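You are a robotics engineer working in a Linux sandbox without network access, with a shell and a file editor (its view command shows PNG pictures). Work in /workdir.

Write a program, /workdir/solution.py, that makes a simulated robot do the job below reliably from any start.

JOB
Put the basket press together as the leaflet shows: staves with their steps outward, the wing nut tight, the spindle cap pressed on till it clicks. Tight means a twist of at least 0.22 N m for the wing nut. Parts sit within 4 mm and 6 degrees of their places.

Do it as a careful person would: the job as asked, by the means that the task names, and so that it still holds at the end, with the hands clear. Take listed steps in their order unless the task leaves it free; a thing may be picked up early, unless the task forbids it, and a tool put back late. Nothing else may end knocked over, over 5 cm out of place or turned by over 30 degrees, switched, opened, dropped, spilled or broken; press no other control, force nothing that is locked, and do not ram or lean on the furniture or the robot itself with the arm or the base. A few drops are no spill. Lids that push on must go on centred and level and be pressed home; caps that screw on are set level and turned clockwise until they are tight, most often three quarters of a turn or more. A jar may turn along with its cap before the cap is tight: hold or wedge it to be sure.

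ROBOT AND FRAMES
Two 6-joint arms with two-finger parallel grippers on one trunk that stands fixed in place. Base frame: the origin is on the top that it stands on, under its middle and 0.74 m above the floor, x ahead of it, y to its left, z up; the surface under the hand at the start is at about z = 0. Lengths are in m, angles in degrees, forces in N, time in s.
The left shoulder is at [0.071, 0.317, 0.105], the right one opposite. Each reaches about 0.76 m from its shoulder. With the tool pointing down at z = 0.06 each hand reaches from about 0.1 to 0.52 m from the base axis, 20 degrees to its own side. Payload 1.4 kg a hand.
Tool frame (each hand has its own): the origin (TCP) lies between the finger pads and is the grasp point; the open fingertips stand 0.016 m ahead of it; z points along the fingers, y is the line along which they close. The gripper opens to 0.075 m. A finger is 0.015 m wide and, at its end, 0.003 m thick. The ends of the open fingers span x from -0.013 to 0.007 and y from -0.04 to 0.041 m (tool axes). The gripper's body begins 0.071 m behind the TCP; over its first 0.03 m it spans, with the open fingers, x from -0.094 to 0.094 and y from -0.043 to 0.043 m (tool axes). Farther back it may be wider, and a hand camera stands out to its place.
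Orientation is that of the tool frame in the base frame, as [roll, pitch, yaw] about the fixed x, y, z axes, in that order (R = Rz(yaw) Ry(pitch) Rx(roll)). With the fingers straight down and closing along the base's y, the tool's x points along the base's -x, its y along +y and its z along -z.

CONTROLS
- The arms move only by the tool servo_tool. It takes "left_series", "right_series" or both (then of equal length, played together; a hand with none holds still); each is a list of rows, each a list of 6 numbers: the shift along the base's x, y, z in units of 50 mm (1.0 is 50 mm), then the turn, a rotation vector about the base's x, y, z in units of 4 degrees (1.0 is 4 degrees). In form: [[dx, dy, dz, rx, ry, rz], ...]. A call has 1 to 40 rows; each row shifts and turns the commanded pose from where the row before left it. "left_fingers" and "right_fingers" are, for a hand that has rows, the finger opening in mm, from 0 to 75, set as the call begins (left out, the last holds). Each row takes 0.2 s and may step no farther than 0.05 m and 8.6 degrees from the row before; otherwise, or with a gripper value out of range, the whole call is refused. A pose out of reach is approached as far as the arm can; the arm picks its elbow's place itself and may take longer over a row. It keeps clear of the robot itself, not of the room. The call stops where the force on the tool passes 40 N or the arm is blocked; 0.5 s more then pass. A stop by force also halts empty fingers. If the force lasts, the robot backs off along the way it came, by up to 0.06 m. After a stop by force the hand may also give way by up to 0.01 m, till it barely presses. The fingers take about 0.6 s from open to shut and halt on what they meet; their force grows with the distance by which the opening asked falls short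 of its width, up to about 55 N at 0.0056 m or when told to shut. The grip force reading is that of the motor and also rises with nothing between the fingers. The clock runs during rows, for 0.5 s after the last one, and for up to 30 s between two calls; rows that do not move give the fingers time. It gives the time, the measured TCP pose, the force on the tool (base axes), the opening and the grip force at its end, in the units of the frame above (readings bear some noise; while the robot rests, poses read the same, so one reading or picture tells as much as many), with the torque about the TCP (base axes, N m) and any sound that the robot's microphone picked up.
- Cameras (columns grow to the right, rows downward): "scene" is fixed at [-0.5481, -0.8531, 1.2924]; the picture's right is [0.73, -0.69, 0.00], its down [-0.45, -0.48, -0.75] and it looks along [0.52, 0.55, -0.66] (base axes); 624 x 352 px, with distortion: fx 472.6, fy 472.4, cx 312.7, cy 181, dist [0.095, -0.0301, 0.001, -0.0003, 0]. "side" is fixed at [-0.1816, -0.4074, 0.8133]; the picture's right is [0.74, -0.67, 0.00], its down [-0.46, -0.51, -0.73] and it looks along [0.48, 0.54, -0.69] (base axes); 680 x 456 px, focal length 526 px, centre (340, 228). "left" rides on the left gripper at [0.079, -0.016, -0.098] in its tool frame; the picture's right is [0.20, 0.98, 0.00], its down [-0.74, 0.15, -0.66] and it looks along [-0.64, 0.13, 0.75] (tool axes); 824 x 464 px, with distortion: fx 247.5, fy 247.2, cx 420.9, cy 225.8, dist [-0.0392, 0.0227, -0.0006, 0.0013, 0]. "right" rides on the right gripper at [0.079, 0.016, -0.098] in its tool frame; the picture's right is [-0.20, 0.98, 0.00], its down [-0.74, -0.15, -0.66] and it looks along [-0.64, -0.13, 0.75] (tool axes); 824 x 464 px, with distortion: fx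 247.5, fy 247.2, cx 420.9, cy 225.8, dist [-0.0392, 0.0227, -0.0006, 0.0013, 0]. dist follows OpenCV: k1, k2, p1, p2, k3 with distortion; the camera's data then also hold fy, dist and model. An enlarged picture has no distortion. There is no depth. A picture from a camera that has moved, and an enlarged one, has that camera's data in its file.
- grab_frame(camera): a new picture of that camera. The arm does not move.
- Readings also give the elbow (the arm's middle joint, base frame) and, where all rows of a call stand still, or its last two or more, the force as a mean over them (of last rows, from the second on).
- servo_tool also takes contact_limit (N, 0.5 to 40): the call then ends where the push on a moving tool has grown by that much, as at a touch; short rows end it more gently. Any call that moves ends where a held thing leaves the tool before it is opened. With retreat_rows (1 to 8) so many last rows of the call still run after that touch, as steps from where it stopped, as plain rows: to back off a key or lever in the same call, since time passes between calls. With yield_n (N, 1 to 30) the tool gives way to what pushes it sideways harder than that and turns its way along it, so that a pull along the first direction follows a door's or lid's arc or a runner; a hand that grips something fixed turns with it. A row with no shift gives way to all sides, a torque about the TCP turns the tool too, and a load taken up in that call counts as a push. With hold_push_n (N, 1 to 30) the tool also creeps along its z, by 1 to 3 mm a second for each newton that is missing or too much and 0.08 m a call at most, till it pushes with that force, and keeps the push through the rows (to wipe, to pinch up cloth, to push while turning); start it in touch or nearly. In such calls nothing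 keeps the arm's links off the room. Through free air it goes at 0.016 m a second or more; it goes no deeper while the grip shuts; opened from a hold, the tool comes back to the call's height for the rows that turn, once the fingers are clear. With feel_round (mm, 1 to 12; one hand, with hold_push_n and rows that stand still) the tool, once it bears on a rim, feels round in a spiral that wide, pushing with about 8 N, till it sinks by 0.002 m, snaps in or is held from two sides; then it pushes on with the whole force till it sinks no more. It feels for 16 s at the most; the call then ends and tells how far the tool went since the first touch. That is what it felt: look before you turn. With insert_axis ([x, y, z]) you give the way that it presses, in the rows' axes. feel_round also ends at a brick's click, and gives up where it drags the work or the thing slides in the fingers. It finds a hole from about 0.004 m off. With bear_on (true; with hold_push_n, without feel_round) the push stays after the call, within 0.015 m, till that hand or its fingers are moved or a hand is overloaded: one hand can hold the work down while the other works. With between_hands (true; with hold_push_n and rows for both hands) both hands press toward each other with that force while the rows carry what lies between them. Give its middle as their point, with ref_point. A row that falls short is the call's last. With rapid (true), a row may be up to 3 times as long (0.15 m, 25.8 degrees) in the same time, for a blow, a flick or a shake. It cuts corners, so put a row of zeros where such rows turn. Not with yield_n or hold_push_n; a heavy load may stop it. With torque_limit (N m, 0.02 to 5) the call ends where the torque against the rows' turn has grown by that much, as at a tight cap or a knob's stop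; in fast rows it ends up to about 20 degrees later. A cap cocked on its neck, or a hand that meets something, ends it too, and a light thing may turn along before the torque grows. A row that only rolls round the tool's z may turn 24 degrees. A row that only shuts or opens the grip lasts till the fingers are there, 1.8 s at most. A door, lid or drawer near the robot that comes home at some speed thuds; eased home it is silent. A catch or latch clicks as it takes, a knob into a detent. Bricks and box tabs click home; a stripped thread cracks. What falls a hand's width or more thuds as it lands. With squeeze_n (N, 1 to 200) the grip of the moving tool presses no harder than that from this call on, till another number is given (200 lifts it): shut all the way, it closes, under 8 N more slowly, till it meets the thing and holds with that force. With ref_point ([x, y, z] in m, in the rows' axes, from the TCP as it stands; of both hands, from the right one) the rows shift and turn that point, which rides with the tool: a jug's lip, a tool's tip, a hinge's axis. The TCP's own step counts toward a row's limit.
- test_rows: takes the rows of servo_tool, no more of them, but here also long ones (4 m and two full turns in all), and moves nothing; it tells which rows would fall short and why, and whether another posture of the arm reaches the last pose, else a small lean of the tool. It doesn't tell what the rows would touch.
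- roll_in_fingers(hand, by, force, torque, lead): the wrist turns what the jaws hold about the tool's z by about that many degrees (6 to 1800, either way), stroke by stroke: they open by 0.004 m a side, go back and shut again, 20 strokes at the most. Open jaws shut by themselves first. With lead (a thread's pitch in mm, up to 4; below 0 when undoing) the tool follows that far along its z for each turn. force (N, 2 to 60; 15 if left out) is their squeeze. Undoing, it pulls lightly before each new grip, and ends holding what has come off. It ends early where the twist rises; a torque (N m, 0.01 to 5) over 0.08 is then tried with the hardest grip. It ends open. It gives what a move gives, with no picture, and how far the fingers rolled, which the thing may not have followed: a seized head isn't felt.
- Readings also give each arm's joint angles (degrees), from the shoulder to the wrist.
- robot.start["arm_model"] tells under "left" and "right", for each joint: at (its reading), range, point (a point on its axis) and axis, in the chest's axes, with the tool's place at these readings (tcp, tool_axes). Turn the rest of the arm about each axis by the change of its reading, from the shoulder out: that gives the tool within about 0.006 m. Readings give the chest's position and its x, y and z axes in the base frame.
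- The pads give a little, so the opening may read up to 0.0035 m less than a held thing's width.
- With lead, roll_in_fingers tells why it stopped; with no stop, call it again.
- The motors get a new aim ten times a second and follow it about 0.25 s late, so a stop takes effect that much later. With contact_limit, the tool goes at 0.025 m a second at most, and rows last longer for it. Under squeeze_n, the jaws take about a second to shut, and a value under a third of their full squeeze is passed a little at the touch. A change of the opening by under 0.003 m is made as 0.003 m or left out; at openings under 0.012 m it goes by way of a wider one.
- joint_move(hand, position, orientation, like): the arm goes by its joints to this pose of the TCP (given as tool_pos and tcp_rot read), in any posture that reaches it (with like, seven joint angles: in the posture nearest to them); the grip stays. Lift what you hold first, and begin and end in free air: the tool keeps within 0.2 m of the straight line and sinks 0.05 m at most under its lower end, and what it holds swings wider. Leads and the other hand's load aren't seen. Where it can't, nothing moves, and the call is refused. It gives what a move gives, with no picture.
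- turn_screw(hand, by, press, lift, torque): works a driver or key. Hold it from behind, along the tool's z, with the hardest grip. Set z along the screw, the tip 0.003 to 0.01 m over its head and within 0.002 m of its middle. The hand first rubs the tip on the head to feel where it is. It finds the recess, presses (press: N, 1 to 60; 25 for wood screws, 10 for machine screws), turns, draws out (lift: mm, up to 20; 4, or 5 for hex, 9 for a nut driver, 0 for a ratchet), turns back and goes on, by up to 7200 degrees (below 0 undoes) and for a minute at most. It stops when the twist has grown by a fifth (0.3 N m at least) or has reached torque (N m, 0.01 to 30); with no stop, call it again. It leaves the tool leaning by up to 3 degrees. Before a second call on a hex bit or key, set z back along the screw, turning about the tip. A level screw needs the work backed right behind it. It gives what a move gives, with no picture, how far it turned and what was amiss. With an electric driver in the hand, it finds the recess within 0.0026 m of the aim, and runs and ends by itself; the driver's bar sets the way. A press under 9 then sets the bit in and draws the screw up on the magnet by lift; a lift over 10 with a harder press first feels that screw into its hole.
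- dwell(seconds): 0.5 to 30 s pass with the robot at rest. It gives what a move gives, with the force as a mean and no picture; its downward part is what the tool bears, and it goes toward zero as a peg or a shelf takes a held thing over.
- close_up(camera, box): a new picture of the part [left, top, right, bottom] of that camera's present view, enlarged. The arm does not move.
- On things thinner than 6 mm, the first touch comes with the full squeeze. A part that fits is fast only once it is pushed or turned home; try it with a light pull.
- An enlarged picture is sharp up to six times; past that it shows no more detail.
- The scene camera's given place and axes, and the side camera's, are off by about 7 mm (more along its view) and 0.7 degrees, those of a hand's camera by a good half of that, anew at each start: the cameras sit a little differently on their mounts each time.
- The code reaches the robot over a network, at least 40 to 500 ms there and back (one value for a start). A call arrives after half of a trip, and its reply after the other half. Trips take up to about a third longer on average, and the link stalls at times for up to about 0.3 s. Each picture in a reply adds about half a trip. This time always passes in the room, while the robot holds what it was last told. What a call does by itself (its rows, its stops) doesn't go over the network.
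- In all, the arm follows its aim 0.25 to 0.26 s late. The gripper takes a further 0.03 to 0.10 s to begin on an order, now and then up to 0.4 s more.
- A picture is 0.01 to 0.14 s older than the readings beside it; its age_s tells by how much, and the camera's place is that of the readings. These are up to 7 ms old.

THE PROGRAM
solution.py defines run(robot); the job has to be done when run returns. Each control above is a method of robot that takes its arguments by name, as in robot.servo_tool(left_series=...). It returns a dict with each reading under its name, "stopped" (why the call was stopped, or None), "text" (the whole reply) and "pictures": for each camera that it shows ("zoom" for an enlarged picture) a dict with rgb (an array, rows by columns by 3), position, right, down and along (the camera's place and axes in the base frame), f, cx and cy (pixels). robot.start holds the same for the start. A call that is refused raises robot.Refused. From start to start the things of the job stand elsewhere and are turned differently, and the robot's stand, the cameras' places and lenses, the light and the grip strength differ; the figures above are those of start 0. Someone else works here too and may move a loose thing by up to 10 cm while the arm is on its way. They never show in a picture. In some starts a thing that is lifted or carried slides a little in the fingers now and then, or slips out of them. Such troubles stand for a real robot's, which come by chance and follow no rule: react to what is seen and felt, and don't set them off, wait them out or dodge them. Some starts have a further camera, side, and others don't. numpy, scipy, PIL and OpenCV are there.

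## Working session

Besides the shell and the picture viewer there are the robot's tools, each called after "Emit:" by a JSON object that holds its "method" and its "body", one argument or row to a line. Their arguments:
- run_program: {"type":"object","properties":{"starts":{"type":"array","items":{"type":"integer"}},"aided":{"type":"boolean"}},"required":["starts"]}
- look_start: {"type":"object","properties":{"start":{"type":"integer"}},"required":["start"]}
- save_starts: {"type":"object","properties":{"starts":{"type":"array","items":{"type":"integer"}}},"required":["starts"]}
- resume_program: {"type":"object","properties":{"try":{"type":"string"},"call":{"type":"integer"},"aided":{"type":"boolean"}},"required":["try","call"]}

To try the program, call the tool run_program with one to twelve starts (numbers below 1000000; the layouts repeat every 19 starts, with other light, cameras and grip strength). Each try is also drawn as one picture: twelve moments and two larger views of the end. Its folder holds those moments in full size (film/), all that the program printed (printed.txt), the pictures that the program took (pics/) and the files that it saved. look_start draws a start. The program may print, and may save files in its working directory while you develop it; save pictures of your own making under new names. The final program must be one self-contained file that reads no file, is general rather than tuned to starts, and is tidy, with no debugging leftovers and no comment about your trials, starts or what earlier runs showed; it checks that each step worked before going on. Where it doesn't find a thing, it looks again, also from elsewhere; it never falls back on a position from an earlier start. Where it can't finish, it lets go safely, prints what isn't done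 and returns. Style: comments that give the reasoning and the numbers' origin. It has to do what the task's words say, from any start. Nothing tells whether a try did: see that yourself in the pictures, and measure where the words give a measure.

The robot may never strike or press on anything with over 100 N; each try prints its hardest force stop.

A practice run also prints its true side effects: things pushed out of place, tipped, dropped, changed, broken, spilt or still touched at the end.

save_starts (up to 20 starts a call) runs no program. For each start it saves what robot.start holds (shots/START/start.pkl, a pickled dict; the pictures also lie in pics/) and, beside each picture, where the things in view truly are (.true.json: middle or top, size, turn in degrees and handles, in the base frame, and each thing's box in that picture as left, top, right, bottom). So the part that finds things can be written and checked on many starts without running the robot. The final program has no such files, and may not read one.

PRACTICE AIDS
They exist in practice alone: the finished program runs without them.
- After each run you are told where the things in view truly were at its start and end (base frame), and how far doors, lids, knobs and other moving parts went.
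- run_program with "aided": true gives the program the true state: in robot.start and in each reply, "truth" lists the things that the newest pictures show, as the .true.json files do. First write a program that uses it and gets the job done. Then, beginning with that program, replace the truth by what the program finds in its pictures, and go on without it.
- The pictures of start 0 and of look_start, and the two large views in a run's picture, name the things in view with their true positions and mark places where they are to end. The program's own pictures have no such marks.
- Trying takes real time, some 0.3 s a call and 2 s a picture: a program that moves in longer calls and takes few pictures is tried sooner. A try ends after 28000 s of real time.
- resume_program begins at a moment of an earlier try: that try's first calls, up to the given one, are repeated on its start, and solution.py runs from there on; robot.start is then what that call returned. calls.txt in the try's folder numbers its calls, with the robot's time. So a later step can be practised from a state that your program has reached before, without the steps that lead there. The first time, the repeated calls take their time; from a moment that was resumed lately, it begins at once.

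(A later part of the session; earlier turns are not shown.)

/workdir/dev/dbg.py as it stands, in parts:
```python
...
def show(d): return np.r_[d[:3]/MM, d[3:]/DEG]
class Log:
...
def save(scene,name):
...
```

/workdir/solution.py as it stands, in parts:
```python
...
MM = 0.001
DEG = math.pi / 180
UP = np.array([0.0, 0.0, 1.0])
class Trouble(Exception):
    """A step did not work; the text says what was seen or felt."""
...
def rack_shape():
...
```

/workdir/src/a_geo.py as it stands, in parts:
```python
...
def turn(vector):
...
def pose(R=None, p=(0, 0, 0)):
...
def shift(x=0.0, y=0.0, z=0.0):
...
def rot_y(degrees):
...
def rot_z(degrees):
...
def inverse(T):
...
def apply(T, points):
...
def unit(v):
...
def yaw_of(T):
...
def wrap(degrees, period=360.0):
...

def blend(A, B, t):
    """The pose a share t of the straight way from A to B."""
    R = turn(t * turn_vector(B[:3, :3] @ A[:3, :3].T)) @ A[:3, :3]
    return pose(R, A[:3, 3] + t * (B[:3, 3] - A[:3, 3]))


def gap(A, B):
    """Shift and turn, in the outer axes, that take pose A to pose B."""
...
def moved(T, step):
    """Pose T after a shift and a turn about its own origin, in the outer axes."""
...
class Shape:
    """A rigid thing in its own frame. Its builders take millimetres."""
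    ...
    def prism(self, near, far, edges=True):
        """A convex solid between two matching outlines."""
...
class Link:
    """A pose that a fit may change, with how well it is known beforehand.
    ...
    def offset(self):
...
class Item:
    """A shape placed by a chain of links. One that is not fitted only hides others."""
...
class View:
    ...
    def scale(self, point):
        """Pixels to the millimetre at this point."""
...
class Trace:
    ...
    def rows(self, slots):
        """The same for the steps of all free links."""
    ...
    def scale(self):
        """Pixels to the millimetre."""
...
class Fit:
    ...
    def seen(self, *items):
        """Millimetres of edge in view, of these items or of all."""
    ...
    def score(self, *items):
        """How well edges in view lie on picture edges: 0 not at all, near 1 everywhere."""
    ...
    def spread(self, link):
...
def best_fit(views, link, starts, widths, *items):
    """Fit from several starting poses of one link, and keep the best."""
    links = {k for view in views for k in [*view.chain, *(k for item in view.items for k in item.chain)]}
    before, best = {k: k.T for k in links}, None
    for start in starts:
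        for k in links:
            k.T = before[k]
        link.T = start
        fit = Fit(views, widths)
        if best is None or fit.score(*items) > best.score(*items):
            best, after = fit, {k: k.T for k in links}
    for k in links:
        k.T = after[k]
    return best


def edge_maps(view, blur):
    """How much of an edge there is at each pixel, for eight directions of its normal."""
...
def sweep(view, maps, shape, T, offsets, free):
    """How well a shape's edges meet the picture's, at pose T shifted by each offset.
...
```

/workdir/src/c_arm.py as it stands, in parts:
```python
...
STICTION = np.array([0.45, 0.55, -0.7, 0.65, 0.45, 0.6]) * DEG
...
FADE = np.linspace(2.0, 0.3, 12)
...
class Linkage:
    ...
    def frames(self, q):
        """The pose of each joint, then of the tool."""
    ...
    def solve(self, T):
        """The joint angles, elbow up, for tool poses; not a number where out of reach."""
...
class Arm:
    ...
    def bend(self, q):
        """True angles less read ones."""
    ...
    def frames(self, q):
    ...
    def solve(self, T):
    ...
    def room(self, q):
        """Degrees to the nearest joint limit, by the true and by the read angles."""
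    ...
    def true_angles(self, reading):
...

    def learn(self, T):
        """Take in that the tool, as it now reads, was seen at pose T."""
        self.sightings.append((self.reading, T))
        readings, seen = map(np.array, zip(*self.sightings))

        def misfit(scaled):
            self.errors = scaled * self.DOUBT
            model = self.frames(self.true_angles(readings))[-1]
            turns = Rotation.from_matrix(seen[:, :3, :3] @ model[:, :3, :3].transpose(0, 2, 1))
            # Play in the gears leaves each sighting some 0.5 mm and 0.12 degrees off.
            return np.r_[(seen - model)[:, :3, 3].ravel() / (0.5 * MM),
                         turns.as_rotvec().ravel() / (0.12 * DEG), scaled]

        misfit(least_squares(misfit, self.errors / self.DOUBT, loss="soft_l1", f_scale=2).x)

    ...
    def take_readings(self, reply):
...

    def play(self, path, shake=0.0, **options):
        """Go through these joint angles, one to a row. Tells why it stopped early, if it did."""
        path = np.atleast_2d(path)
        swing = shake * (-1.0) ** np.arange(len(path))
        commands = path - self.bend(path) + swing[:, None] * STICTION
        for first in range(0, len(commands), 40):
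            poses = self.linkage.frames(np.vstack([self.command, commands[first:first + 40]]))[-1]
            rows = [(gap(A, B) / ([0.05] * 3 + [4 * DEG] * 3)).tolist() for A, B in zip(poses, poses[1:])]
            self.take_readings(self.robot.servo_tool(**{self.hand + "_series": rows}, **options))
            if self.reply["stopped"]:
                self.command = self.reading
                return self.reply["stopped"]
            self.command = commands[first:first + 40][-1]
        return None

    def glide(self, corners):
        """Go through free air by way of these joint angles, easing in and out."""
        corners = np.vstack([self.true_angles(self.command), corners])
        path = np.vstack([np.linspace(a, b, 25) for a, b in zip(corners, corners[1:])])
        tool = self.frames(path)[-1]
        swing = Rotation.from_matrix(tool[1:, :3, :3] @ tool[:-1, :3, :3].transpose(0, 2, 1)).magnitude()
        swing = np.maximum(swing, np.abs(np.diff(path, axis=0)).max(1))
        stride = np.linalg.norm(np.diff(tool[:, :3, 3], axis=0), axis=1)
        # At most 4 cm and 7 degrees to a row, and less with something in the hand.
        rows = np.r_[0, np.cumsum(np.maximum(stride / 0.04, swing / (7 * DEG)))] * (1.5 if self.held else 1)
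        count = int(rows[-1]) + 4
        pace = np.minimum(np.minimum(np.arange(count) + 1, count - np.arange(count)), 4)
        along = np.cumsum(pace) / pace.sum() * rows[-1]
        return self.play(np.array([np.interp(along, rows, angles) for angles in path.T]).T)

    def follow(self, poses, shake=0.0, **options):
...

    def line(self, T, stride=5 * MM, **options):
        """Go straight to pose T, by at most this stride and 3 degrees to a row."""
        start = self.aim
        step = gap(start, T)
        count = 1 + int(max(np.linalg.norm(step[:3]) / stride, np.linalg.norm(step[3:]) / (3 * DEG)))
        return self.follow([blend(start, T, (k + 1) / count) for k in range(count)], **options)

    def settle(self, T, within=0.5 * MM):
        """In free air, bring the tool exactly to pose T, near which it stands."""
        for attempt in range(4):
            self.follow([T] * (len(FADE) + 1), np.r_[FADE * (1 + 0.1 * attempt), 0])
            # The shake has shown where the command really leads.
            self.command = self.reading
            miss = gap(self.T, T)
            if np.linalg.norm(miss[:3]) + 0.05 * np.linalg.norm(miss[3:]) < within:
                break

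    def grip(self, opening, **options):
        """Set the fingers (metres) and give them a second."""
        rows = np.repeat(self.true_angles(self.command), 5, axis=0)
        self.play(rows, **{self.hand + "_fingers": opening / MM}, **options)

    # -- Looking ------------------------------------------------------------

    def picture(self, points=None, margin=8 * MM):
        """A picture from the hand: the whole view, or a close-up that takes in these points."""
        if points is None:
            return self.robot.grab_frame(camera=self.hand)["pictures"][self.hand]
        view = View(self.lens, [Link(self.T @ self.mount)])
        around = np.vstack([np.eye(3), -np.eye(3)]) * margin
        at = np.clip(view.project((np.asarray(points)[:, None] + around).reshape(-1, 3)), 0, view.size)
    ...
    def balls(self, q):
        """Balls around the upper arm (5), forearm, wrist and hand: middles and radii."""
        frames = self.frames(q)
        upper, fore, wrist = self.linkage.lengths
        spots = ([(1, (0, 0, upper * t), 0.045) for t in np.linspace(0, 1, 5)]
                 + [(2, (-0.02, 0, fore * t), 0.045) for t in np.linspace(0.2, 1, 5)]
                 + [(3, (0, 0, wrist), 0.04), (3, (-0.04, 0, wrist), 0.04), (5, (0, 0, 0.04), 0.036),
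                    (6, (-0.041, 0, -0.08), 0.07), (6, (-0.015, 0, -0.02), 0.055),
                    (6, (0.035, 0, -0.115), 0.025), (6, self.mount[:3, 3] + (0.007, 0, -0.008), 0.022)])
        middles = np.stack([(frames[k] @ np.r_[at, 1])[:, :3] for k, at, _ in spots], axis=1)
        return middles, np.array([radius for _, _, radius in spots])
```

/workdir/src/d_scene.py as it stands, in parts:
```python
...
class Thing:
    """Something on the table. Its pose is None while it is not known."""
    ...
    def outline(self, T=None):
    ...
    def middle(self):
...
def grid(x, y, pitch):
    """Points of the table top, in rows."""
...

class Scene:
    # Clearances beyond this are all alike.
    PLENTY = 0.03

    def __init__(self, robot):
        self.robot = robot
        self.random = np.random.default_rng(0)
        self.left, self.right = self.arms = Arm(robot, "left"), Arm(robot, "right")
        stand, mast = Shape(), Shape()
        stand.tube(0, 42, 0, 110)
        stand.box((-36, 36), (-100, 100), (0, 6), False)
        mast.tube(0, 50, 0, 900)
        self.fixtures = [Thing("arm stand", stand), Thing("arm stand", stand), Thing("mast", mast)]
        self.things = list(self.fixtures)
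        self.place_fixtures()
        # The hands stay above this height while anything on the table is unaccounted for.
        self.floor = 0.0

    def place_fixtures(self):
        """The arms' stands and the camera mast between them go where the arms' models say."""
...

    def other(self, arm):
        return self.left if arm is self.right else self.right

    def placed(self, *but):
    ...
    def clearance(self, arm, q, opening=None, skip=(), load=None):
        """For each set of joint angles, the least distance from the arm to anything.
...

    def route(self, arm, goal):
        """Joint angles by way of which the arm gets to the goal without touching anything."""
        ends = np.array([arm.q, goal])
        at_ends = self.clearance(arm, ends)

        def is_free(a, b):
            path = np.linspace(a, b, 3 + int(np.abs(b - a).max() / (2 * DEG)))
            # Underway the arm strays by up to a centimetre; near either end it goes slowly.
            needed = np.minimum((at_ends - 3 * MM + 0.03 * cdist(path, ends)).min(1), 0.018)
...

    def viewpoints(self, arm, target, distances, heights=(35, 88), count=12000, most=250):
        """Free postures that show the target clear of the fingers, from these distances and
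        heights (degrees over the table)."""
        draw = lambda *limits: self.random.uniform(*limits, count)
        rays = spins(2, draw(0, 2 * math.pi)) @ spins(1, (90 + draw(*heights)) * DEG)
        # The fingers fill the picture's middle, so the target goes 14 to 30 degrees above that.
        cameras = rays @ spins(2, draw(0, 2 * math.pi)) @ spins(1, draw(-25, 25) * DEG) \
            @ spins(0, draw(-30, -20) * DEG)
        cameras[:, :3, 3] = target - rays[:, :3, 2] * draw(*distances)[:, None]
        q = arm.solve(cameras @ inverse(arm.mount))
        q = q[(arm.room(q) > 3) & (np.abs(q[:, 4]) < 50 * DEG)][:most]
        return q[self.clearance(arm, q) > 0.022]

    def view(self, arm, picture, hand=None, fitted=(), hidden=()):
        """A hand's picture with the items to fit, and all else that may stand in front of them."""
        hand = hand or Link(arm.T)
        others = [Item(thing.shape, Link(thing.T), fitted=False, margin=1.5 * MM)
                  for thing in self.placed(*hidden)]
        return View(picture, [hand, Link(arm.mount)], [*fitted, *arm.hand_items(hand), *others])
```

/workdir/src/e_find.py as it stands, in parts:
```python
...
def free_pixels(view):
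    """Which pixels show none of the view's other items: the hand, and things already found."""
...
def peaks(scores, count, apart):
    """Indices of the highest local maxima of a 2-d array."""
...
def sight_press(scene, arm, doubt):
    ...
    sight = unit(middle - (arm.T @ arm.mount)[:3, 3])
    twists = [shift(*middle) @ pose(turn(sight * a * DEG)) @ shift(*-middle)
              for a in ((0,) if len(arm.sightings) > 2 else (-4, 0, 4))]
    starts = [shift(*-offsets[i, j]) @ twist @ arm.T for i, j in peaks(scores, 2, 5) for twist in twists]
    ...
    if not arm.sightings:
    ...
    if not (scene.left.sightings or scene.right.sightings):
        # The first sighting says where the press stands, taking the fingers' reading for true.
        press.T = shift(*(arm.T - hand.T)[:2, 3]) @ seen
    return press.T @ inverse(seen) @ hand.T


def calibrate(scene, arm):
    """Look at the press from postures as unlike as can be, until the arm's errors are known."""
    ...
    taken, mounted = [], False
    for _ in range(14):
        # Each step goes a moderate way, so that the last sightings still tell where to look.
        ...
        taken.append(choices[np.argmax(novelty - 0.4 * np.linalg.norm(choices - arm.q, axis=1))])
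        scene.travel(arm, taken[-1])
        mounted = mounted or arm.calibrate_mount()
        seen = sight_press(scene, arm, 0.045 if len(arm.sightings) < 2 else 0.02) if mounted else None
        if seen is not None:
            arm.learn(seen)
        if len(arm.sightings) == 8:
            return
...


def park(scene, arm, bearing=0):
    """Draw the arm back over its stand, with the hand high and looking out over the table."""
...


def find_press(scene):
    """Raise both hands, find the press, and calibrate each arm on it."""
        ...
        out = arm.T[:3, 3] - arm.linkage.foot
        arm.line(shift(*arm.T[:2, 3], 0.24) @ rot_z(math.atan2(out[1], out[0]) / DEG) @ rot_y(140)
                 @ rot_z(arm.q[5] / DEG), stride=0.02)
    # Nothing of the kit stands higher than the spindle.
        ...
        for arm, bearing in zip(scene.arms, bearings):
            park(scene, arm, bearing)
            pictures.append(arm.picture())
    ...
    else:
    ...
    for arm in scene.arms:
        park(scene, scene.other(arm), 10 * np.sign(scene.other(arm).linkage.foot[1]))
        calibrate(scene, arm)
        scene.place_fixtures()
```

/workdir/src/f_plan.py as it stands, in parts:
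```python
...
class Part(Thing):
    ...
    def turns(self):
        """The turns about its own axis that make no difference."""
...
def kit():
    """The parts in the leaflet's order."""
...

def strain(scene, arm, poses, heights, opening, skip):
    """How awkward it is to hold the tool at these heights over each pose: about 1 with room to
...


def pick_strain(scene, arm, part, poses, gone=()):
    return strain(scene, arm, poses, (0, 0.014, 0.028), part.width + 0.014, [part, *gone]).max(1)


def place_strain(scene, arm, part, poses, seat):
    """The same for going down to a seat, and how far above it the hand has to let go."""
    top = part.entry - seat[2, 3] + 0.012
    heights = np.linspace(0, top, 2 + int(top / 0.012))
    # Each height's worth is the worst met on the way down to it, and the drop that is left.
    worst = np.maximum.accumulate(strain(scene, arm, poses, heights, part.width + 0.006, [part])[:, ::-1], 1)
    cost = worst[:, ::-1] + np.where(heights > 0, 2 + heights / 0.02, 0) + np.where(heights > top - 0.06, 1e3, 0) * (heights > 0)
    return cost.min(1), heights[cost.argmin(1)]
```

```bash
cd /workdir; python - <<'EOF'
p='src/a_geo.py';s=open(p).read()
s=s.replace('''def blend(A, B, t):''','''def upright(T):
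    """The same place and heading, without any tilt."""
    return shift(*T[:3, 3]) @ rot_z(yaw_of(T))


def about(point, vector):
    """A turn about an axis through this point."""
    return shift(*point) @ pose(turn(vector)) @ shift(*-np.asarray(point))


def blend(A, B, t):''')
s=s.replace('''    for start in starts:
        for k in links:''','''    for start in starts or [link.T]:
        for k in links:''')
open(p,'w').write(s)

p='src/c_arm.py';s=open(p).read()
i=s.index('    def learn(self, T):');j=s.index('        readings, seen = map')
s=s[:i]+'''    def learn(self):
        """Fit the errors to the sightings: pairs of read angles and the tool's pose as seen."""
'''+s[j:]
i=s.index('    def play(self');j=s.index('    def glide')
s=s[:i]+'''    def rows(self, commands):
        """The robot's rows, in its units of 50 mm and 4 degrees, that lead through these commands."""
        poses = self.linkage.frames(np.vstack([self.command, commands]))[-1]
        steps = [gap(A, B) / ([0.05] * 3 + [4 * DEG] * 3) for A, B in zip(poses, poses[1:])]
        return {self.hand + "_series": np.array(steps).tolist()}

    def play(self, path, shake=0.0, fingers=None, **options):
        """Go through these joint angles, one to a row. Tells why it stopped early, if it did."""
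        path = np.atleast_2d(path)
        swing = shake * (-1.0) ** np.arange(len(path))
        commands = path - self.bend(path) + swing[:, None] * STICTION
        if fingers is not None:
            options[self.hand + "_fingers"] = fingers / MM
        for first in range(0, len(commands), 40):
            self.take_readings(self.robot.servo_tool(**self.rows(commands[first:first + 40]), **options))
            self.command = commands[first:first + 40][-1]
            if self.reply["stopped"] or "out of reach" in self.reply["text"]:
                self.command = self.reading
                return self.reply["stopped"] or "out of reach"
        return None

    def allows(self, corners):
        """Whether the robot's own guard lets the arm pass by way of these joint angles."""
        corners = np.vstack([self.true_angles(self.command), corners])
        path = np.vstack([np.linspace(a, b, 40 // len(corners) + 1)[1:] for a, b in zip(corners, corners[1:])])
        try:
            return "fall short" not in self.robot.test_rows(**self.rows(path - self.bend(path)))["text"]
        except self.robot.Refused:
            return False

'''+s[j:]
s=s.replace("def glide(self, corners):","def glide(self, corners, **options):").replace("for angles in path.T]).T)\n","for angles in path.T]).T, **options)\n")
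i=s.index('    def settle(self');j=s.index('    # -- Looking')
s=s[:i]+'''    def settle(self, T, within=0.5 * MM, way=()):
        """Bring the tool exactly to pose T in free air, from close by or along a way of poses."""
        for attempt in range(4):
            shake = np.r_[np.ones(len(way)), FADE * (1 + 0.1 * attempt), 0]
            stopped = self.follow([*way] + [T] * (len(FADE) + 1), shake)
            # The shake has shown where the command really leads.
            self.command, way = self.reading, ()
            miss = gap(self.T, T)
            if stopped or np.linalg.norm(miss[:3]) + 0.05 * np.linalg.norm(miss[3:]) < within:
                return stopped

    def grip(self, opening, **options):
        """Set the fingers and give them a second."""
        self.play(np.repeat(self.true_angles(self.command), 5, axis=0), fingers=opening, **options)

    def eased(self, T, pivot):
        """Pose T, tipped outward about the pivot as far as the wrist's range needs."""
        axis = unit(np.cross(pivot - self.linkage.foot, UP))
        tipped = np.array([about(pivot, axis * a * DEG) @ T for a in range(50)])
        return tipped[np.minimum(self.room(self.solve(tipped)), 2).argmax()]

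'''+s[j:]
i=s.index('    def line(self');j=s.index('    def settle(self')
s=s[:i]+'''    def line(self, T, stride=5 * MM):
        """Poses that lead straight to T, by at most this stride and 3 degrees to a row."""
        start = self.aim
        step = gap(start, T)
        count = 1 + int(max(np.linalg.norm(step[:3]) / stride, np.linalg.norm(step[3:]) / (3 * DEG)))
        return [blend(start, T, (k + 1) / count) for k in range(count)]

'''+s[j:]
s=s.replace("(3, (-0.04, 0, wrist), 0.04)","(3, (-0.045, 0, wrist + 0.01), 0.042)")
open(p,'w').write(s)

p='src/d_scene.py';s=open(p).read()
i=s.index('        self.fixtures = [');j=s.index('    def other(self')
s=s[:i]+'''        self.things = [Thing("arm stand", stand, shift(*arm.linkage.foot[:2])) for arm in self.arms]
        self.things.append(Thing("camera mast", mast, shift()))
        # The hands stay above this height while anything on the table is unaccounted for.
        self.floor = 0.0

'''+s[j:]
s=s.replace("class Scene:\n","# Drawn back over its stand, with the hand high and looking out over the table.\nPARKED = np.array([0, -25, 80, 88, 0, 0]) * DEG\n\n\nclass Scene:\n")
i=s.index('    def route(self');j=s.index('    def viewpoints')
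s=s[:i]+'''    def waypoints(self, arm, ends, scatter, count=150):
        """Postures to try between two ends: raised over the straight way, or drawn back."""
        share = self.random.choice([0, 0, 0.25, 0.5, 0.75, 1, 1], count)
        tools = arm.frames(ends)[-1]
        raised = []
        for t in share:
            T = moved(blend(*tools, t), self.random.normal(0, scatter, 6) * [0.15, 0.15, 0, 0.5, 0.5, 1])
            T[2, 3] += self.random.uniform(0.01, 0.2)
            raised.append(moved(T, np.r_[0, 0, 0, unit(np.cross(T[:3, 3] - arm.linkage.foot, UP))
                                         * self.random.uniform(0, 0.6)]))
        back = ends[0] + share[:, None] * (ends[1] - ends[0])
        back[:, 1:] += self.random.uniform(0.1, 1, (count, 1)) * (PARKED - back)[:, 1:]
        nodes = np.vstack([arm.solve(raised), back + self.random.normal(0, scatter / 2, back.shape)])
        nodes = nodes[arm.room(nodes) > 2]
        return nodes[self.clearance(arm, nodes) > 0.022]

    def route(self, arm, goal):
        """Joint angles by way of which the arm gets to the goal without touching anything."""
        ends = np.array([arm.q, goal])
        at_ends = self.clearance(arm, ends)

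        def is_free(a, b):
            path = np.linspace(a, b, 3 + int(np.abs(b - a).max() / (2 * DEG)))
            # Underway the arm strays by up to a centimetre; near either end it goes slowly.
            needed = np.minimum((at_ends - 3 * MM + 0.03 * cdist(path, ends)).min(1), 0.018)
            return (self.clearance(arm, path) >= needed).all()

        if is_free(*ends) and arm.allows(ends[1:]):
            return ends[1:]
        for scatter in (0.1, 0.2, 0.3, 0.4):
            nodes = np.vstack([ends, self.waypoints(arm, ends, scatter)])
            lengths = cdist(nodes, nodes) + 0.2
            lengths[0, 1] = lengths[1, 0] = 0
            for _ in range(80):
                before = shortest_path(lengths, indices=1, return_predecessors=True)[1]
                if before[0] < 0:
                    break
                way = [0]
                while way[-1] != 1:
                    way.append(before[way[-1]])
                blocked = next(((a, b) for a, b in zip(way, way[1:]) if not is_free(nodes[a], nodes[b])), None)
                if blocked:
                    lengths[blocked] = lengths[blocked[::-1]] = 0
                elif arm.allows(nodes[way[1:]]):
                    return nodes[way[1:]]
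                else:
                    break
        raise Trouble(f"the {arm.hand} arm finds no free way")

    def travel(self, arm, goal, **options):
        stopped = arm.glide(self.route(arm, goal), **options)
        if stopped:
            raise Trouble(f"the {arm.hand} arm was stopped on its way: {stopped}")

    def park(self, arm, bearing=None):
        """Draw the arm back, by default turned away from the other one."""
        goal = PARKED.copy()
        goal[0] = DEG * (30 * np.sign(arm.linkage.foot[1]) if bearing is None else bearing)
        if np.abs(goal - arm.q).max() > 5 * DEG:
            self.travel(arm, goal)

'''+s[j:]
s=s.replace('''        others = [Item(thing.shape, Link(thing.T), fitted=False, margin=1.5 * MM)
                  for thing in self.placed(*hidden)]''','''        others = [Item(thing.shape, Link(thing.T), fitted=False, margin=1.5 * MM)
                  for thing in self.placed(*hidden)]''')
open(p,'w').write(s)

p='src/e_find.py';s=open(p).read()
s=s.replace('''    twists = [shift(*middle) @ pose(turn(sight * a * DEG)) @ shift(*-middle)
              for a in ((0,) if len(arm.sightings) > 2 else (-4, 0, 4))]''','''    twists = [about(middle, sight * a * DEG) for a in ((0,) if len(arm.sightings) > 2 else (-4, 0, 4))]''')
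s=s.replace('''        # The first sighting says where the press stands, taking the fingers' reading for true.
        press.T = shift(*(arm.T - hand.T)[:2, 3]) @ seen
''','''        # The first sighting says where the press stands, taking the hand's reading for true.
        press.T = upright(arm.T @ inverse(hand.T) @ seen)
        press.T[2, 3] = 0
''')
s=s.replace('''        scene.travel(arm, taken[-1])
        mounted''','''        try:
            scene.travel(arm, taken[-1])
        except Trouble:
            continue
        mounted''').replace("for _ in range(14):","for _ in range(18):")
s=s.replace("            arm.learn(seen)\n","            arm.sightings.append((arm.reading, seen))\n            arm.learn()\n")
i=s.index('def park(');j=s.index('def find_press')
s=s[:i]+'''def recentre(scene):
    """Correct the press's place, which came from one crooked reading, by the arms' known feet."""
    (left, right), (true_left, true_right) = ([arm.frames(arm.q)[0][0, :2, 3] for arm in scene.arms],
                                              [arm.linkage.foot[:2] for arm in scene.arms])
    angle = math.atan2(*(left - right)) - math.atan2(*(true_left - true_right))
    change = shift(*(true_left + true_right) / 2) @ rot_z(angle / DEG) @ shift(*-(left + right) / 2)
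    scene.press.T = change @ scene.press.T
    for arm in scene.arms:
        arm.sightings = [(reading, change @ T) for reading, T in arm.sightings]
        arm.learn()


'''+s[j:]
s=s.replace('''        arm.line(shift(*arm.T[:2, 3], 0.24) @ rot_z(math.atan2(out[1], out[0]) / DEG) @ rot_y(140)
                 @ rot_z(arm.q[5] / DEG), stride=0.02)''','''        arm.follow(arm.line(shift(*arm.T[:2, 3], 0.24) @ rot_z(math.atan2(out[1], out[0]) / DEG)
                            @ rot_y(140) @ rot_z(arm.q[5] / DEG), 0.02))''')
s=s.replace("park(scene, arm, bearing)","scene.park(arm, bearing)")
s=s.replace('''        park(scene, scene.other(arm), 10 * np.sign(scene.other(arm).linkage.foot[1]))
        calibrate(scene, arm)
        scene.place_fixtures()
''','''        scene.park(scene.other(arm))
        calibrate(scene, arm)
    recentre(scene)
''')
open(p,'w').write(s)

p='src/f_plan.py';s=open(p).read()
i=s.index('def pick_strain')
s=s[:i]+'''def pick_strain(scene, arm, part, poses, gone=()):
    return strain(scene, arm, poses, (0, 0.012), part.width + 0.014, [part, *gone]).max(1)


def place_strain(scene, arm, part, poses, seat):
    """The same for going down to a seat, and how far above it the hand has to let go."""
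    top = part.entry - seat[2, 3] + 0.008
    heights = np.linspace(0, top, 2 + int(top / 0.01))
    steps = strain(scene, arm, poses, heights, part.width + 0.006, [part])
    # A height costs the worst that is met on the way down to it, and the drop that is left.
    cost = np.maximum.accumulate(steps[:, ::-1], 1)[:, ::-1]
    cost[:, 1:] += np.where(heights < top - 0.08, 2 + heights / 0.02, np.inf)[1:]
    return cost.min(1), heights[cost.argmin(1)]


class Plan:
    """One carry: the arm, its grip on the part, and the part's poses at either end."""

    def __init__(self, strain, arm, part, grip, source, seat, drop):
        self.strain, self.arm, self.part, self.grip = strain, arm, part, grip
        self.source, self.seat, self.drop = source, seat, drop


def plan_carry(scene, part, seat, turns=None, arms=None):
    """The least strained way to take a part to its seat, which it may enter at any of these turns."""
    sources, seats = part.T @ part.turns(), seat @ (part.turns() if turns is None else turns)
    plans = []
    for arm in arms or scene.arms:
        for grip in part.grips:
            picks = pick_strain(scene, arm, part, sources @ grip)
            if picks.min() < HOPELESS:
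                places, drops = place_strain(scene, arm, part, seats @ grip, seat)
                i, j = picks.argmin(), places.argmin()
                plans.append(Plan(picks[i] + places[j], arm, part, grip, sources[i], seats[j], drops[j]))
    return min((plan for plan in plans if plan.strain < HOPELESS), key=lambda plan: plan.strain, default=None)
'''
s=s.replace("def strain(scene","# A carry that is more strained than this is not tried.\nHOPELESS = 15\n\n\ndef strain(scene")
open(p,'w').write(s)
EOF
cat > src/g_handle.py <<'EOF'


# ---------------------------------------------------------------------------
# Picking up and setting down.
# ---------------------------------------------------------------------------

class Moved(Trouble):
    """A part is not where it was last seen."""


def nearest_turn(part, T, like):
    """Of the poses that look the same as T, the one whose heading is nearest to that of like."""
    angle = yaw_of(inverse(T) @ like)
    return T @ rot_z(angle - wrap(angle, part.period) if part.period else angle)


def inspect(scene, arm, part, doubt=6 * MM):
    """Take a close look at a standing part and correct its pose. Tells whether it is there."""
    link = Link(part.T, (doubt / MM, doubt / MM, 0.7, 1, 1, 8 if part.period else 0.01))
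    item = Item(part.shape, link)
    view = scene.view(arm, arm.picture(part.outline(), doubt + 3 * MM), None, [item], [part])
    offsets = grid((-doubt, doubt), (-doubt, doubt), MM)
    scores = sweep(view, edge_maps(view, 0.8 * view.scale(part.middle())), part.shape, part.T,
                   offsets.reshape(-1, 3), free_pixels(view)).reshape(offsets.shape[:2])
    starts = [part.T] + [shift(*offsets[i, j]) @ part.T for i, j in peaks(scores, 2, 3)]
    fit = best_fit([view], link, starts, (1.5, 1, 0.5, 0.25))
    if fit.score() < 0.35:
        return False
    part.T = link.T
    return True


def ascent(scene, arm, T, straight, pivot=None):
    """Poses from T up to where the arm is well clear of everything.

    The first stretch is exactly straight. Above it the hand may tip to keep within its range.
    """
    pivot = T[:3, 3] if pivot is None else pivot
    heights = np.r_[np.arange(0, straight, 4 * MM), np.arange(straight, straight + 0.13, 8 * MM)]
    poses = [shift(z=h) @ T if h < straight else arm.eased(shift(z=h) @ T, pivot + h * UP) for h in heights]
    q = arm.solve(poses)
    usable = np.logical_and.accumulate((arm.room(q) > 0) | (heights < straight))
    clear = np.minimum(scene.clearance(arm, q[usable]), 0.025) + (heights[usable] >= straight)
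    return poses[:clear.argmax() + 1]


def pick(scene, plan):
    """Take the part by the planned grip and lift it clear."""
    arm, part = plan.arm, plan.part
    opening = part.width + 0.016
    scene.park(scene.other(arm))
    arm.opening = opening
    way = ascent(scene, arm, plan.source @ plan.grip, 0.008)
    scene.travel(arm, arm.solve(way[-1])[0], fingers=opening)
    if not inspect(scene, arm, part):
        raise Moved(f"the {part.name} is not where it was")
    goal = nearest_turn(part, upright(part.T), plan.source) @ plan.grip
    way = [goal @ inverse(way[0]) @ T for T in way[::-1]]
    arm.settle(way[0], 2 * MM, arm.line(way[0]))
    if arm.settle(goal, MM, way):
        raise Trouble(f"the hand met something beside the {part.name}")
    arm.grip(0)
    print("  gripped", part.name, round(arm.opening / MM, 1), show(gap(goal, arm.T)))
    # The pads give, so the opening reads up to 3.5 mm less than the width.
    if not -4 * MM < arm.opening - part.width < 2 * MM:
        arm.grip(opening)
        arm.follow(way[::-1])
        raise Moved(f"the fingers did not close on the {part.name}")
    arm.held = (part, inverse(goal) @ nearest_turn(part, part.T, plan.source))
    foot, part.T = part.T[:3, 3], None
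    way = ascent(scene, arm, goal, 0.012, foot)
    arm.settle(way[-1], 4 * MM, way)


def look_at_load(scene, arm, focus, first=False):
    """Fit the held part and the press in one close-up.

    Gives the change that takes true poses to those that the arm's model needs hereabouts.
    """
    part, held = arm.held
    hand = Link(arm.T, (1, 1, 1, 0.25, 0.25, 0.25))
    load = Link(held, (3, 3, 3, 4, 4, 4 if part.period else 0.01))
    items = [Item(part.shape, hand, load), Item(scene.press.shape, Link(scene.press.T))]
    points = np.vstack([part.outline(arm.T @ held), focus])
    view = scene.view(arm, arm.picture(points), hand, items, [scene.press])
    fit = best_fit([view], load, [held], (2.5, 1.5, 1, 0.5, 0.25) if first else (1, 0.5, 0.25))
    print("  look", [round(fit.score(i), 2) for i in items], "hand", show(hand.offset()), "load", show(load.offset()), fit.spread(load)[:3])
    arm.held = (part, load.T)
    return arm.T @ inverse(hand.T)


def line_up(scene, arm, target, focus):
    """Hold the part exactly at the target pose, looking and correcting in turn."""
    part, error = arm.held[0], None
    for attempt in range(4):
        change = look_at_load(scene, arm, focus, attempt == 0)
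        now = inverse(change) @ arm.T @ arm.held[1]
        target = nearest_turn(part, target, now)
        goal = change @ target @ inverse(arm.held[1])
        error = gap(now, target)
        print("  error", show(error))
        if np.linalg.norm(error[:2]) < 0.5 * MM and abs(error[2]) < 3 * MM and np.linalg.norm(error[3:]) < DEG:
            break
        arm.settle(goal, 0.4 * MM, arm.line(goal))
    return goal


def lower(arm, top, depth, push=3 * MM):
    """Go down from pose top, shaking so that nothing sticks. Tells how much of the depth is left."""
    done = 0.0
    while done < depth + push:
        # The command never gets far ahead, so a part that catches is pressed with a few newtons only.
        stretch = min(0.012 if done < 0.03 else 0.024, depth + push - done)
        depths = np.r_[np.linspace(done, done + stretch, 2 + int(stretch / (2.5 * MM)))[1:], [done + stretch] * 4]
        stopped = arm.follow([shift(z=-d) @ top for d in depths], np.r_[np.ones(len(depths) - 1) * 1.2, 0])
        done += stretch
        sunk = top[2, 3] - arm.T[2, 3]
        print("  down", round(done / MM, 1), show(gap(shift(z=-done) @ top, arm.T)), arm.force)
        if stopped or min(done, depth) - sunk > 6 * MM:
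            break
    return depth - sunk


def release(scene, arm, seat):
    part = arm.held[0]
    arm.command = arm.reading
    arm.grip(part.width + 0.008)
    arm.held, part.T = None, seat
    way = ascent(scene, arm, arm.T, 0.012)
    arm.follow(way, 1.0 * (np.arange(len(way)) < 6))


def place(scene, plan, approach=(0, 0, 0.02)):
    arm, part = plan.arm, plan.part
    hover = shift(z=part.entry + 4 * MM - plan.seat[2, 3]) @ plan.seat
    start = hover @ shift(*approach)
    scene.travel(arm, arm.solve(arm.eased(start @ inverse(arm.held[1]), start[:3, 3]))[0])
    focus = [apply(hover, (x, y, -0.02)) for x in (-0.02, 0.02) for y in (-0.02, 0.02)]
    top = line_up(scene, arm, hover, focus)
    left = lower(arm, top, hover[2, 3] - plan.seat[2, 3] - plan.drop, 0 if plan.drop else 3 * MM)
    print("  left", left / MM)
    release(scene, arm, plan.seat)
    found = inspect(scene, arm, part, 3 * MM)
    print("  placed", part.name, found, show(gap(plan.seat, part.T)))
EOF
cat >> dev/dbg.py <<'EOF'
def seed(scene,robot):
    th={}
    for t in robot.start['truth']: th[(t['name'],tuple(t['centre']))]=t
    W=scene.press.T@shift(-.35,-.15);print('gauge',W[:2,3]/MM,yaw_of(W))
    parts=scene.parts=kit();S=[t for t in th.values() if t['name']=='beech stave'];c=np.mean([t['centre'] for t in S],0)
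    for p in parts:
        if p.name=='stave':
            t=S.pop();a=t['yaw']+90;p.T=W@shift(*t['centre'][:2],.006)@rot_z(a)@shift(-4.25*MM)
        else:
            t=[t for t in th.values() if t['name']==p.name][0];p.T=W@shift(*t['centre'][:2])@rot_z(t['yaw'])
    scene.rack=Thing('rack',rack_shape(),W@shift(*c[:2])@rot_z(a+90));scene.things+=parts+[scene.rack]
    scene.things.remove(scene.beyond);scene.floor=0
    wall=Shape();wall.prism(*([(0,y,0),(96,y,265),(190,y,0)] for y in(-350,300)));scene.things.append(Thing('leaflet',wall,shift(.55,.15)))
def lean(G): return -math.degrees(math.asin(np.clip(G[2,0],-1,1)))
def tell(p): print(f'[{LOG.n} {LOG.t:.0f}s] plan',p.part.name,p.arm.hand,'lean',round(lean(p.grip)),'strain',round(p.strain,1),'drop',round(p.drop/MM),'yaws',round(yaw_of(p.source)),round(yaw_of(p.seat)))
EOF
cat > dev/e10.py <<'EOF'
def run(robot):
    global LOG
    LOG=robot=Log(robot);t0=time.time()
    scene=Scene(robot);find_press(scene)
    for arm in scene.arms:
        R,S=map(np.array,zip(*arm.sightings));M=arm.frames(arm.true_angles(R))[-1]
        print(arm.hand,'rms',np.sqrt(np.mean([show(gap(a,b))**2 for a,b in zip(M,S)],0)),'err',arm.errors[:10]/DEG)
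    seed(scene,robot)
    for arm in scene.arms: scene.park(arm)
    save(scene,'cal')
    p=scene.parts[0];plan=plan_carry(scene,p,scene.press.T@shift(z=.036));tell(plan)
    pick(scene,plan);save(scene,'held');place(scene,plan);save(scene,'drain')
EOF
dev/mk.sh dev/dbg.py dev/e10.py; python -m pyflakes solution.py 2>/dev/null | head
```

```text
(no output)
```

Emit:
{"method": "run_program", "body": {
  "starts": [0,2],
  "aided": true
}}

```text
start 0: the program crashed; ended at 133 s after 72 calls; force stops 0; side effects: none; picture: runs/013_start0/film.png
truly, at the start (base frame, m): drain plate middle [0.245, -0.156, 0.011], turned -74.0 degrees; beech stave middle [0.415, 0.46, 0.053], turned 80.0 degrees; beech stave middle [0.405, 0.399, 0.053], turned 80.0 degrees; beech stave middle [0.394, 0.337, 0.053], turned 80.0 degrees; beech stave middle [0.384, 0.276, 0.053], turned 80.0 degrees; beech stave middle [0.491, 0.447, 0.053], turned -100.0 degrees; beech stave middle [0.48, 0.386, 0.053], turned -100.0 degrees; beech stave middle [0.47, 0.325, 0.053], turned -100.0 degrees; beech stave middle [0.46, 0.264, 0.053], turned -100.0 degrees; wide hoop middle [0.225, 0.007, 0.007], turned -78.0 degrees; narrow hoop middle [0.404, -0.023, 0.007], turned -82.0 degrees; press plate middle [0.478, -0.221, 0.044], turned -120.0 degrees; thrust collar middle [0.322, 0.299, 0.005], turned -67.0 degrees; wing nut middle [0.24, 0.42, 0.013], turned -96.0 degrees; spindle cap middle [0.337, 0.44, 0.011], turned -69.0 degrees; tea light middle [0.41, -0.59, 0.028], turned 114.0 degrees
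truly, at the end (base frame, m): drain plate middle [0.245, -0.156, 0.011], turned -74.0 degrees; beech stave middle [0.415, 0.46, 0.053], turned 80.0 degrees; beech stave middle [0.405, 0.399, 0.053], turned 80.0 degrees; beech stave middle [0.394, 0.337, 0.053], turned 80.0 degrees; beech stave middle [0.384, 0.276, 0.053], turned 80.0 degrees; beech stave middle [0.491, 0.447, 0.053], turned -100.0 degrees; beech stave middle [0.48, 0.386, 0.053], turned -100.0 degrees; beech stave middle [0.47, 0.325, 0.053], turned -100.0 degrees; beech stave middle [0.46, 0.264, 0.053], turned -100.0 degrees; wide hoop middle [0.225, 0.007, 0.007], turned -78.0 degrees; narrow hoop middle [0.404, -0.023, 0.007], turned -82.0 degrees; press plate middle [0.478, -0.221, 0.044], turned -120.0 degrees; thrust collar middle [0.322, 0.299, 0.005], turned -67.0 degrees; wing nut middle [0.24, 0.42, 0.013], turned -96.0 degrees; spindle cap middle [0.337, 0.44, 0.011], turned -69.0 degrees; basket press leaflet middle [0.634, 0.117, 0.133], turned -94.0 degrees
Traceback (most recent call last):
  File "solution.py", line 1622, in run
    scene=Scene(robot);find_press(scene)
                       ~~~~~~~~~~^^^^^^^
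  File "solution.py", line 1305, in find_press
    calibrate(scene, arm)
    ~~~~~~~~~^^^^^^^^^^^^
  File "solution.py", line 1263, in calibrate
    raise Trouble(f"the {arm.hand} camera does not make out the press")
<run_path>.Trouble: the right camera does not make out the press

start 2: the program ran to its end; ended at 247 s after 111 calls; force stops 0; side effects: none; picture: runs/013_start2/film.png
truly, at the start (base frame, m): drain plate middle [0.245, -0.253, 0.011], turned -66.0 degrees; beech stave middle [0.391, 0.466, 0.053], turned 89.0 degrees; beech stave middle [0.39, 0.404, 0.053], turned 89.0 degrees; beech stave middle [0.388, 0.342, 0.053], turned 89.0 degrees; beech stave middle [0.387, 0.28, 0.053], turned 89.0 degrees; beech stave middle [0.468, 0.464, 0.053], turned -91.0 degrees; beech stave middle [0.466, 0.402, 0.053], turned -91.0 degrees; beech stave middle [0.465, 0.34, 0.053], turned -91.0 degrees; beech stave middle [0.463, 0.278, 0.053], turned -91.0 degrees; wide hoop middle [0.192, -0.017, 0.007], turned -60.0 degrees; narrow hoop middle [0.417, -0.025, 0.007], turned -91.0 degrees; press plate middle [0.428, -0.22, 0.044], turned -115.0 degrees; thrust collar middle [0.221, 0.23, 0.005], turned -115.0 degrees; wing nut middle [0.234, 0.402, 0.013], turned -65.0 degrees; spindle cap middle [0.263, 0.532, 0.011], turned -104.0 degrees; tea light middle [0.41, -0.59, 0.028], turned 114.0 degrees
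truly, at the end (base frame, m): drain plate middle [0.35, 0.15, 0.047], turned -71.0 degrees; beech stave middle [0.391, 0.466, 0.053], turned 89.0 degrees; beech stave middle [0.39, 0.404, 0.053], turned 89.0 degrees; beech stave middle [0.388, 0.342, 0.053], turned 89.0 degrees; beech stave middle [0.387, 0.28, 0.053], turned 89.0 degrees; beech stave middle [0.468, 0.464, 0.053], turned -91.0 degrees; beech stave middle [0.466, 0.402, 0.053], turned -91.0 degrees; beech stave middle [0.465, 0.34, 0.053], turned -91.0 degrees; beech stave middle [0.463, 0.278, 0.053], turned -91.0 degrees; wide hoop middle [0.192, -0.017, 0.007], turned -60.0 degrees; narrow hoop middle [0.417, -0.025, 0.007], turned -91.0 degrees; press plate middle [0.428, -0.22, 0.044], turned -115.0 degrees; thrust collar middle [0.221, 0.23, 0.005], turned -115.0 degrees; wing nut middle [0.234, 0.402, 0.013], turned -65.0 degrees; spindle cap middle [0.263, 0.532, 0.011], turned -104.0 degrees; tea light middle [0.31, -0.59, 0.028], turned 153.0 degrees
left rms [0.44 0.55 0.2  0.08 0.1  0.14] err [ 0.84  0.6  -0.16  2.37  0.2   0.56  0.72 -0.36  1.02 -1.7 ]
right rms [0.52 0.43 0.23 0.1  0.12 0.06] err [ 0.3   0.16 -0.9   0.36 -1.47  1.5   0.74  1.89  0.41  2.26]
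gauge [-3.44  0.37] 0.9137913051047547
saved cal 79
[79 152s] plan drain plate left lean 50 strain 5.1 drop 38 yaws -65 -71
  gripped drain plate 21.9 [ 1.27 -0.   -0.43  0.06  0.    0.03]
saved held 93
  look [0.62, 0.56] hand [-0.55 -0.28 -0.37  0.05 -0.01 -0.06] load [-1.11 -0.24  1.33  0.15  0.05 -0.  ] [0.42 0.14 0.07]
  error [ -2.42   4.83 -36.53   1.94  -0.39   0.  ]
  look [0.66, 0.57] hand [ 0.35  0.33 -0.41 -0.    0.03  0.  ] load [ 0.16 -0.07 -0.03 -0.04 -0.01  0.  ] [0.37 0.13 0.06]
  error [-0.22 -0.29  1.22 -0.19 -0.21 -0.  ]
  down 12.0 [ 0.41  0.3  -0.09  0.17  0.27  0.12] [ 0.8 -0.1 -1.5]
  down 24.0 [-0.27  0.19  0.8   0.21  0.15  0.08] [0.6 0.4 0.5]
  down 36.0 [0.15 0.18 1.59 0.14 0.06 0.05] [ 0.4  0.2 -2. ]
  down 60.0 [0.09 0.97 0.62 0.1  0.18 0.2 ] [-0.7  0.7 -1.3]
  down 84.0 [-0.36  0.56  2.24  0.03 -0.24  0.06] [ 0.2  0.1 -1.4]
  down 108.0 [-0.8   0.06  2.97 -0.02 -0.39  0.02] [ 1.   0.3 -2.2]
  down 119.9 [-0.33  1.62  3.14  0.01 -0.51  0.27] [-0.5  0.1 -1.6]
  left 3.1379326033574713
  placed drain plate False [0. 0. 0. 0. 0. 0.]
saved drain 111
```

```bash
cd /workdir; cat dev/mont.py; ls runs/013_start0 runs/013_start2; cat runs/013_start0/printed.txt | head; python dev/mont.py pics/m.png 4 0.55 0 $(ls runs/013_start0/v*.jpg | tail -16)
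```

```text
import sys,cv2,numpy as np
# usage: mont.py out cols scale rot files...
out=sys.argv[1];cols=int(sys.argv[2]);sc=float(sys.argv[3]);rot=int(sys.argv[4])
ims=[]
for f in sys.argv[5:]:
    im=cv2.imread(f)
    if rot: im=im[::-1,::-1]
    im=cv2.resize(im,None,fx=sc,fy=sc,interpolation=cv2.INTER_AREA)
    cv2.putText(im,f.split('/')[-1][:-4],(3,14),0,0.5,(255,255,0),1);ims.append(im)
H=max(i.shape[0] for i in ims);W=max(i.shape[1] for i in ims)
rows=(len(ims)+cols-1)//cols
M=np.zeros((H*rows,W*cols,3),np.uint8)
for k,i in enumerate(ims): M[k//cols*H:k//cols*H+i.shape[0],k%cols*W:k%cols*W+i.shape[1]]=i
cv2.imwrite(out,M)
runs/013_start0:
calls.txt
film
film.png
pics
printed.txt
solution.py
v001.jpg
v002.jpg
v003.jpg
v004.jpg
v005.jpg
v006.jpg
v007.jpg
v008.jpg
v009.jpg
v010.jpg
v011.jpg
v012.jpg
v013.jpg
v014.jpg
v015.jpg
v016.jpg
v017.jpg
v018.jpg
v019.jpg
v020.jpg
v021.jpg
v022.jpg
v023.jpg
v024.jpg
v025.jpg
v026.jpg
v027.jpg
v028.jpg
v029.jpg

runs/013_start2:
calls.txt
film
film.png
pics
printed.txt
solution.py
state_cal_79.pkl
state_drain_111.pkl
state_held_93.pkl
v001.jpg
v002.jpg
v003.jpg
v004.jpg
v005.jpg
v006.jpg
v007.jpg
v008.jpg
v009.jpg
v010.jpg
v011.jpg
v012.jpg
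v013.jpg
v014.jpg
v015.jpg
v016.jpg
v017.jpg
v018.jpg
v019.jpg
v020.jpg
v021.jpg
v022.jpg
v023.jpg
v024.jpg
v025.jpg
v026.jpg
v027.jpg
v028.jpg
v029.jpg
v030.jpg
v031.jpg
v032.jpg
Traceback (most recent call last):
  File "solution.py", line 1622, in run
    scene=Scene(robot);find_press(scene)
                       ~~~~~~~~~~^^^^^^^
  File "solution.py", line 1305, in find_press
    calibrate(scene, arm)
```

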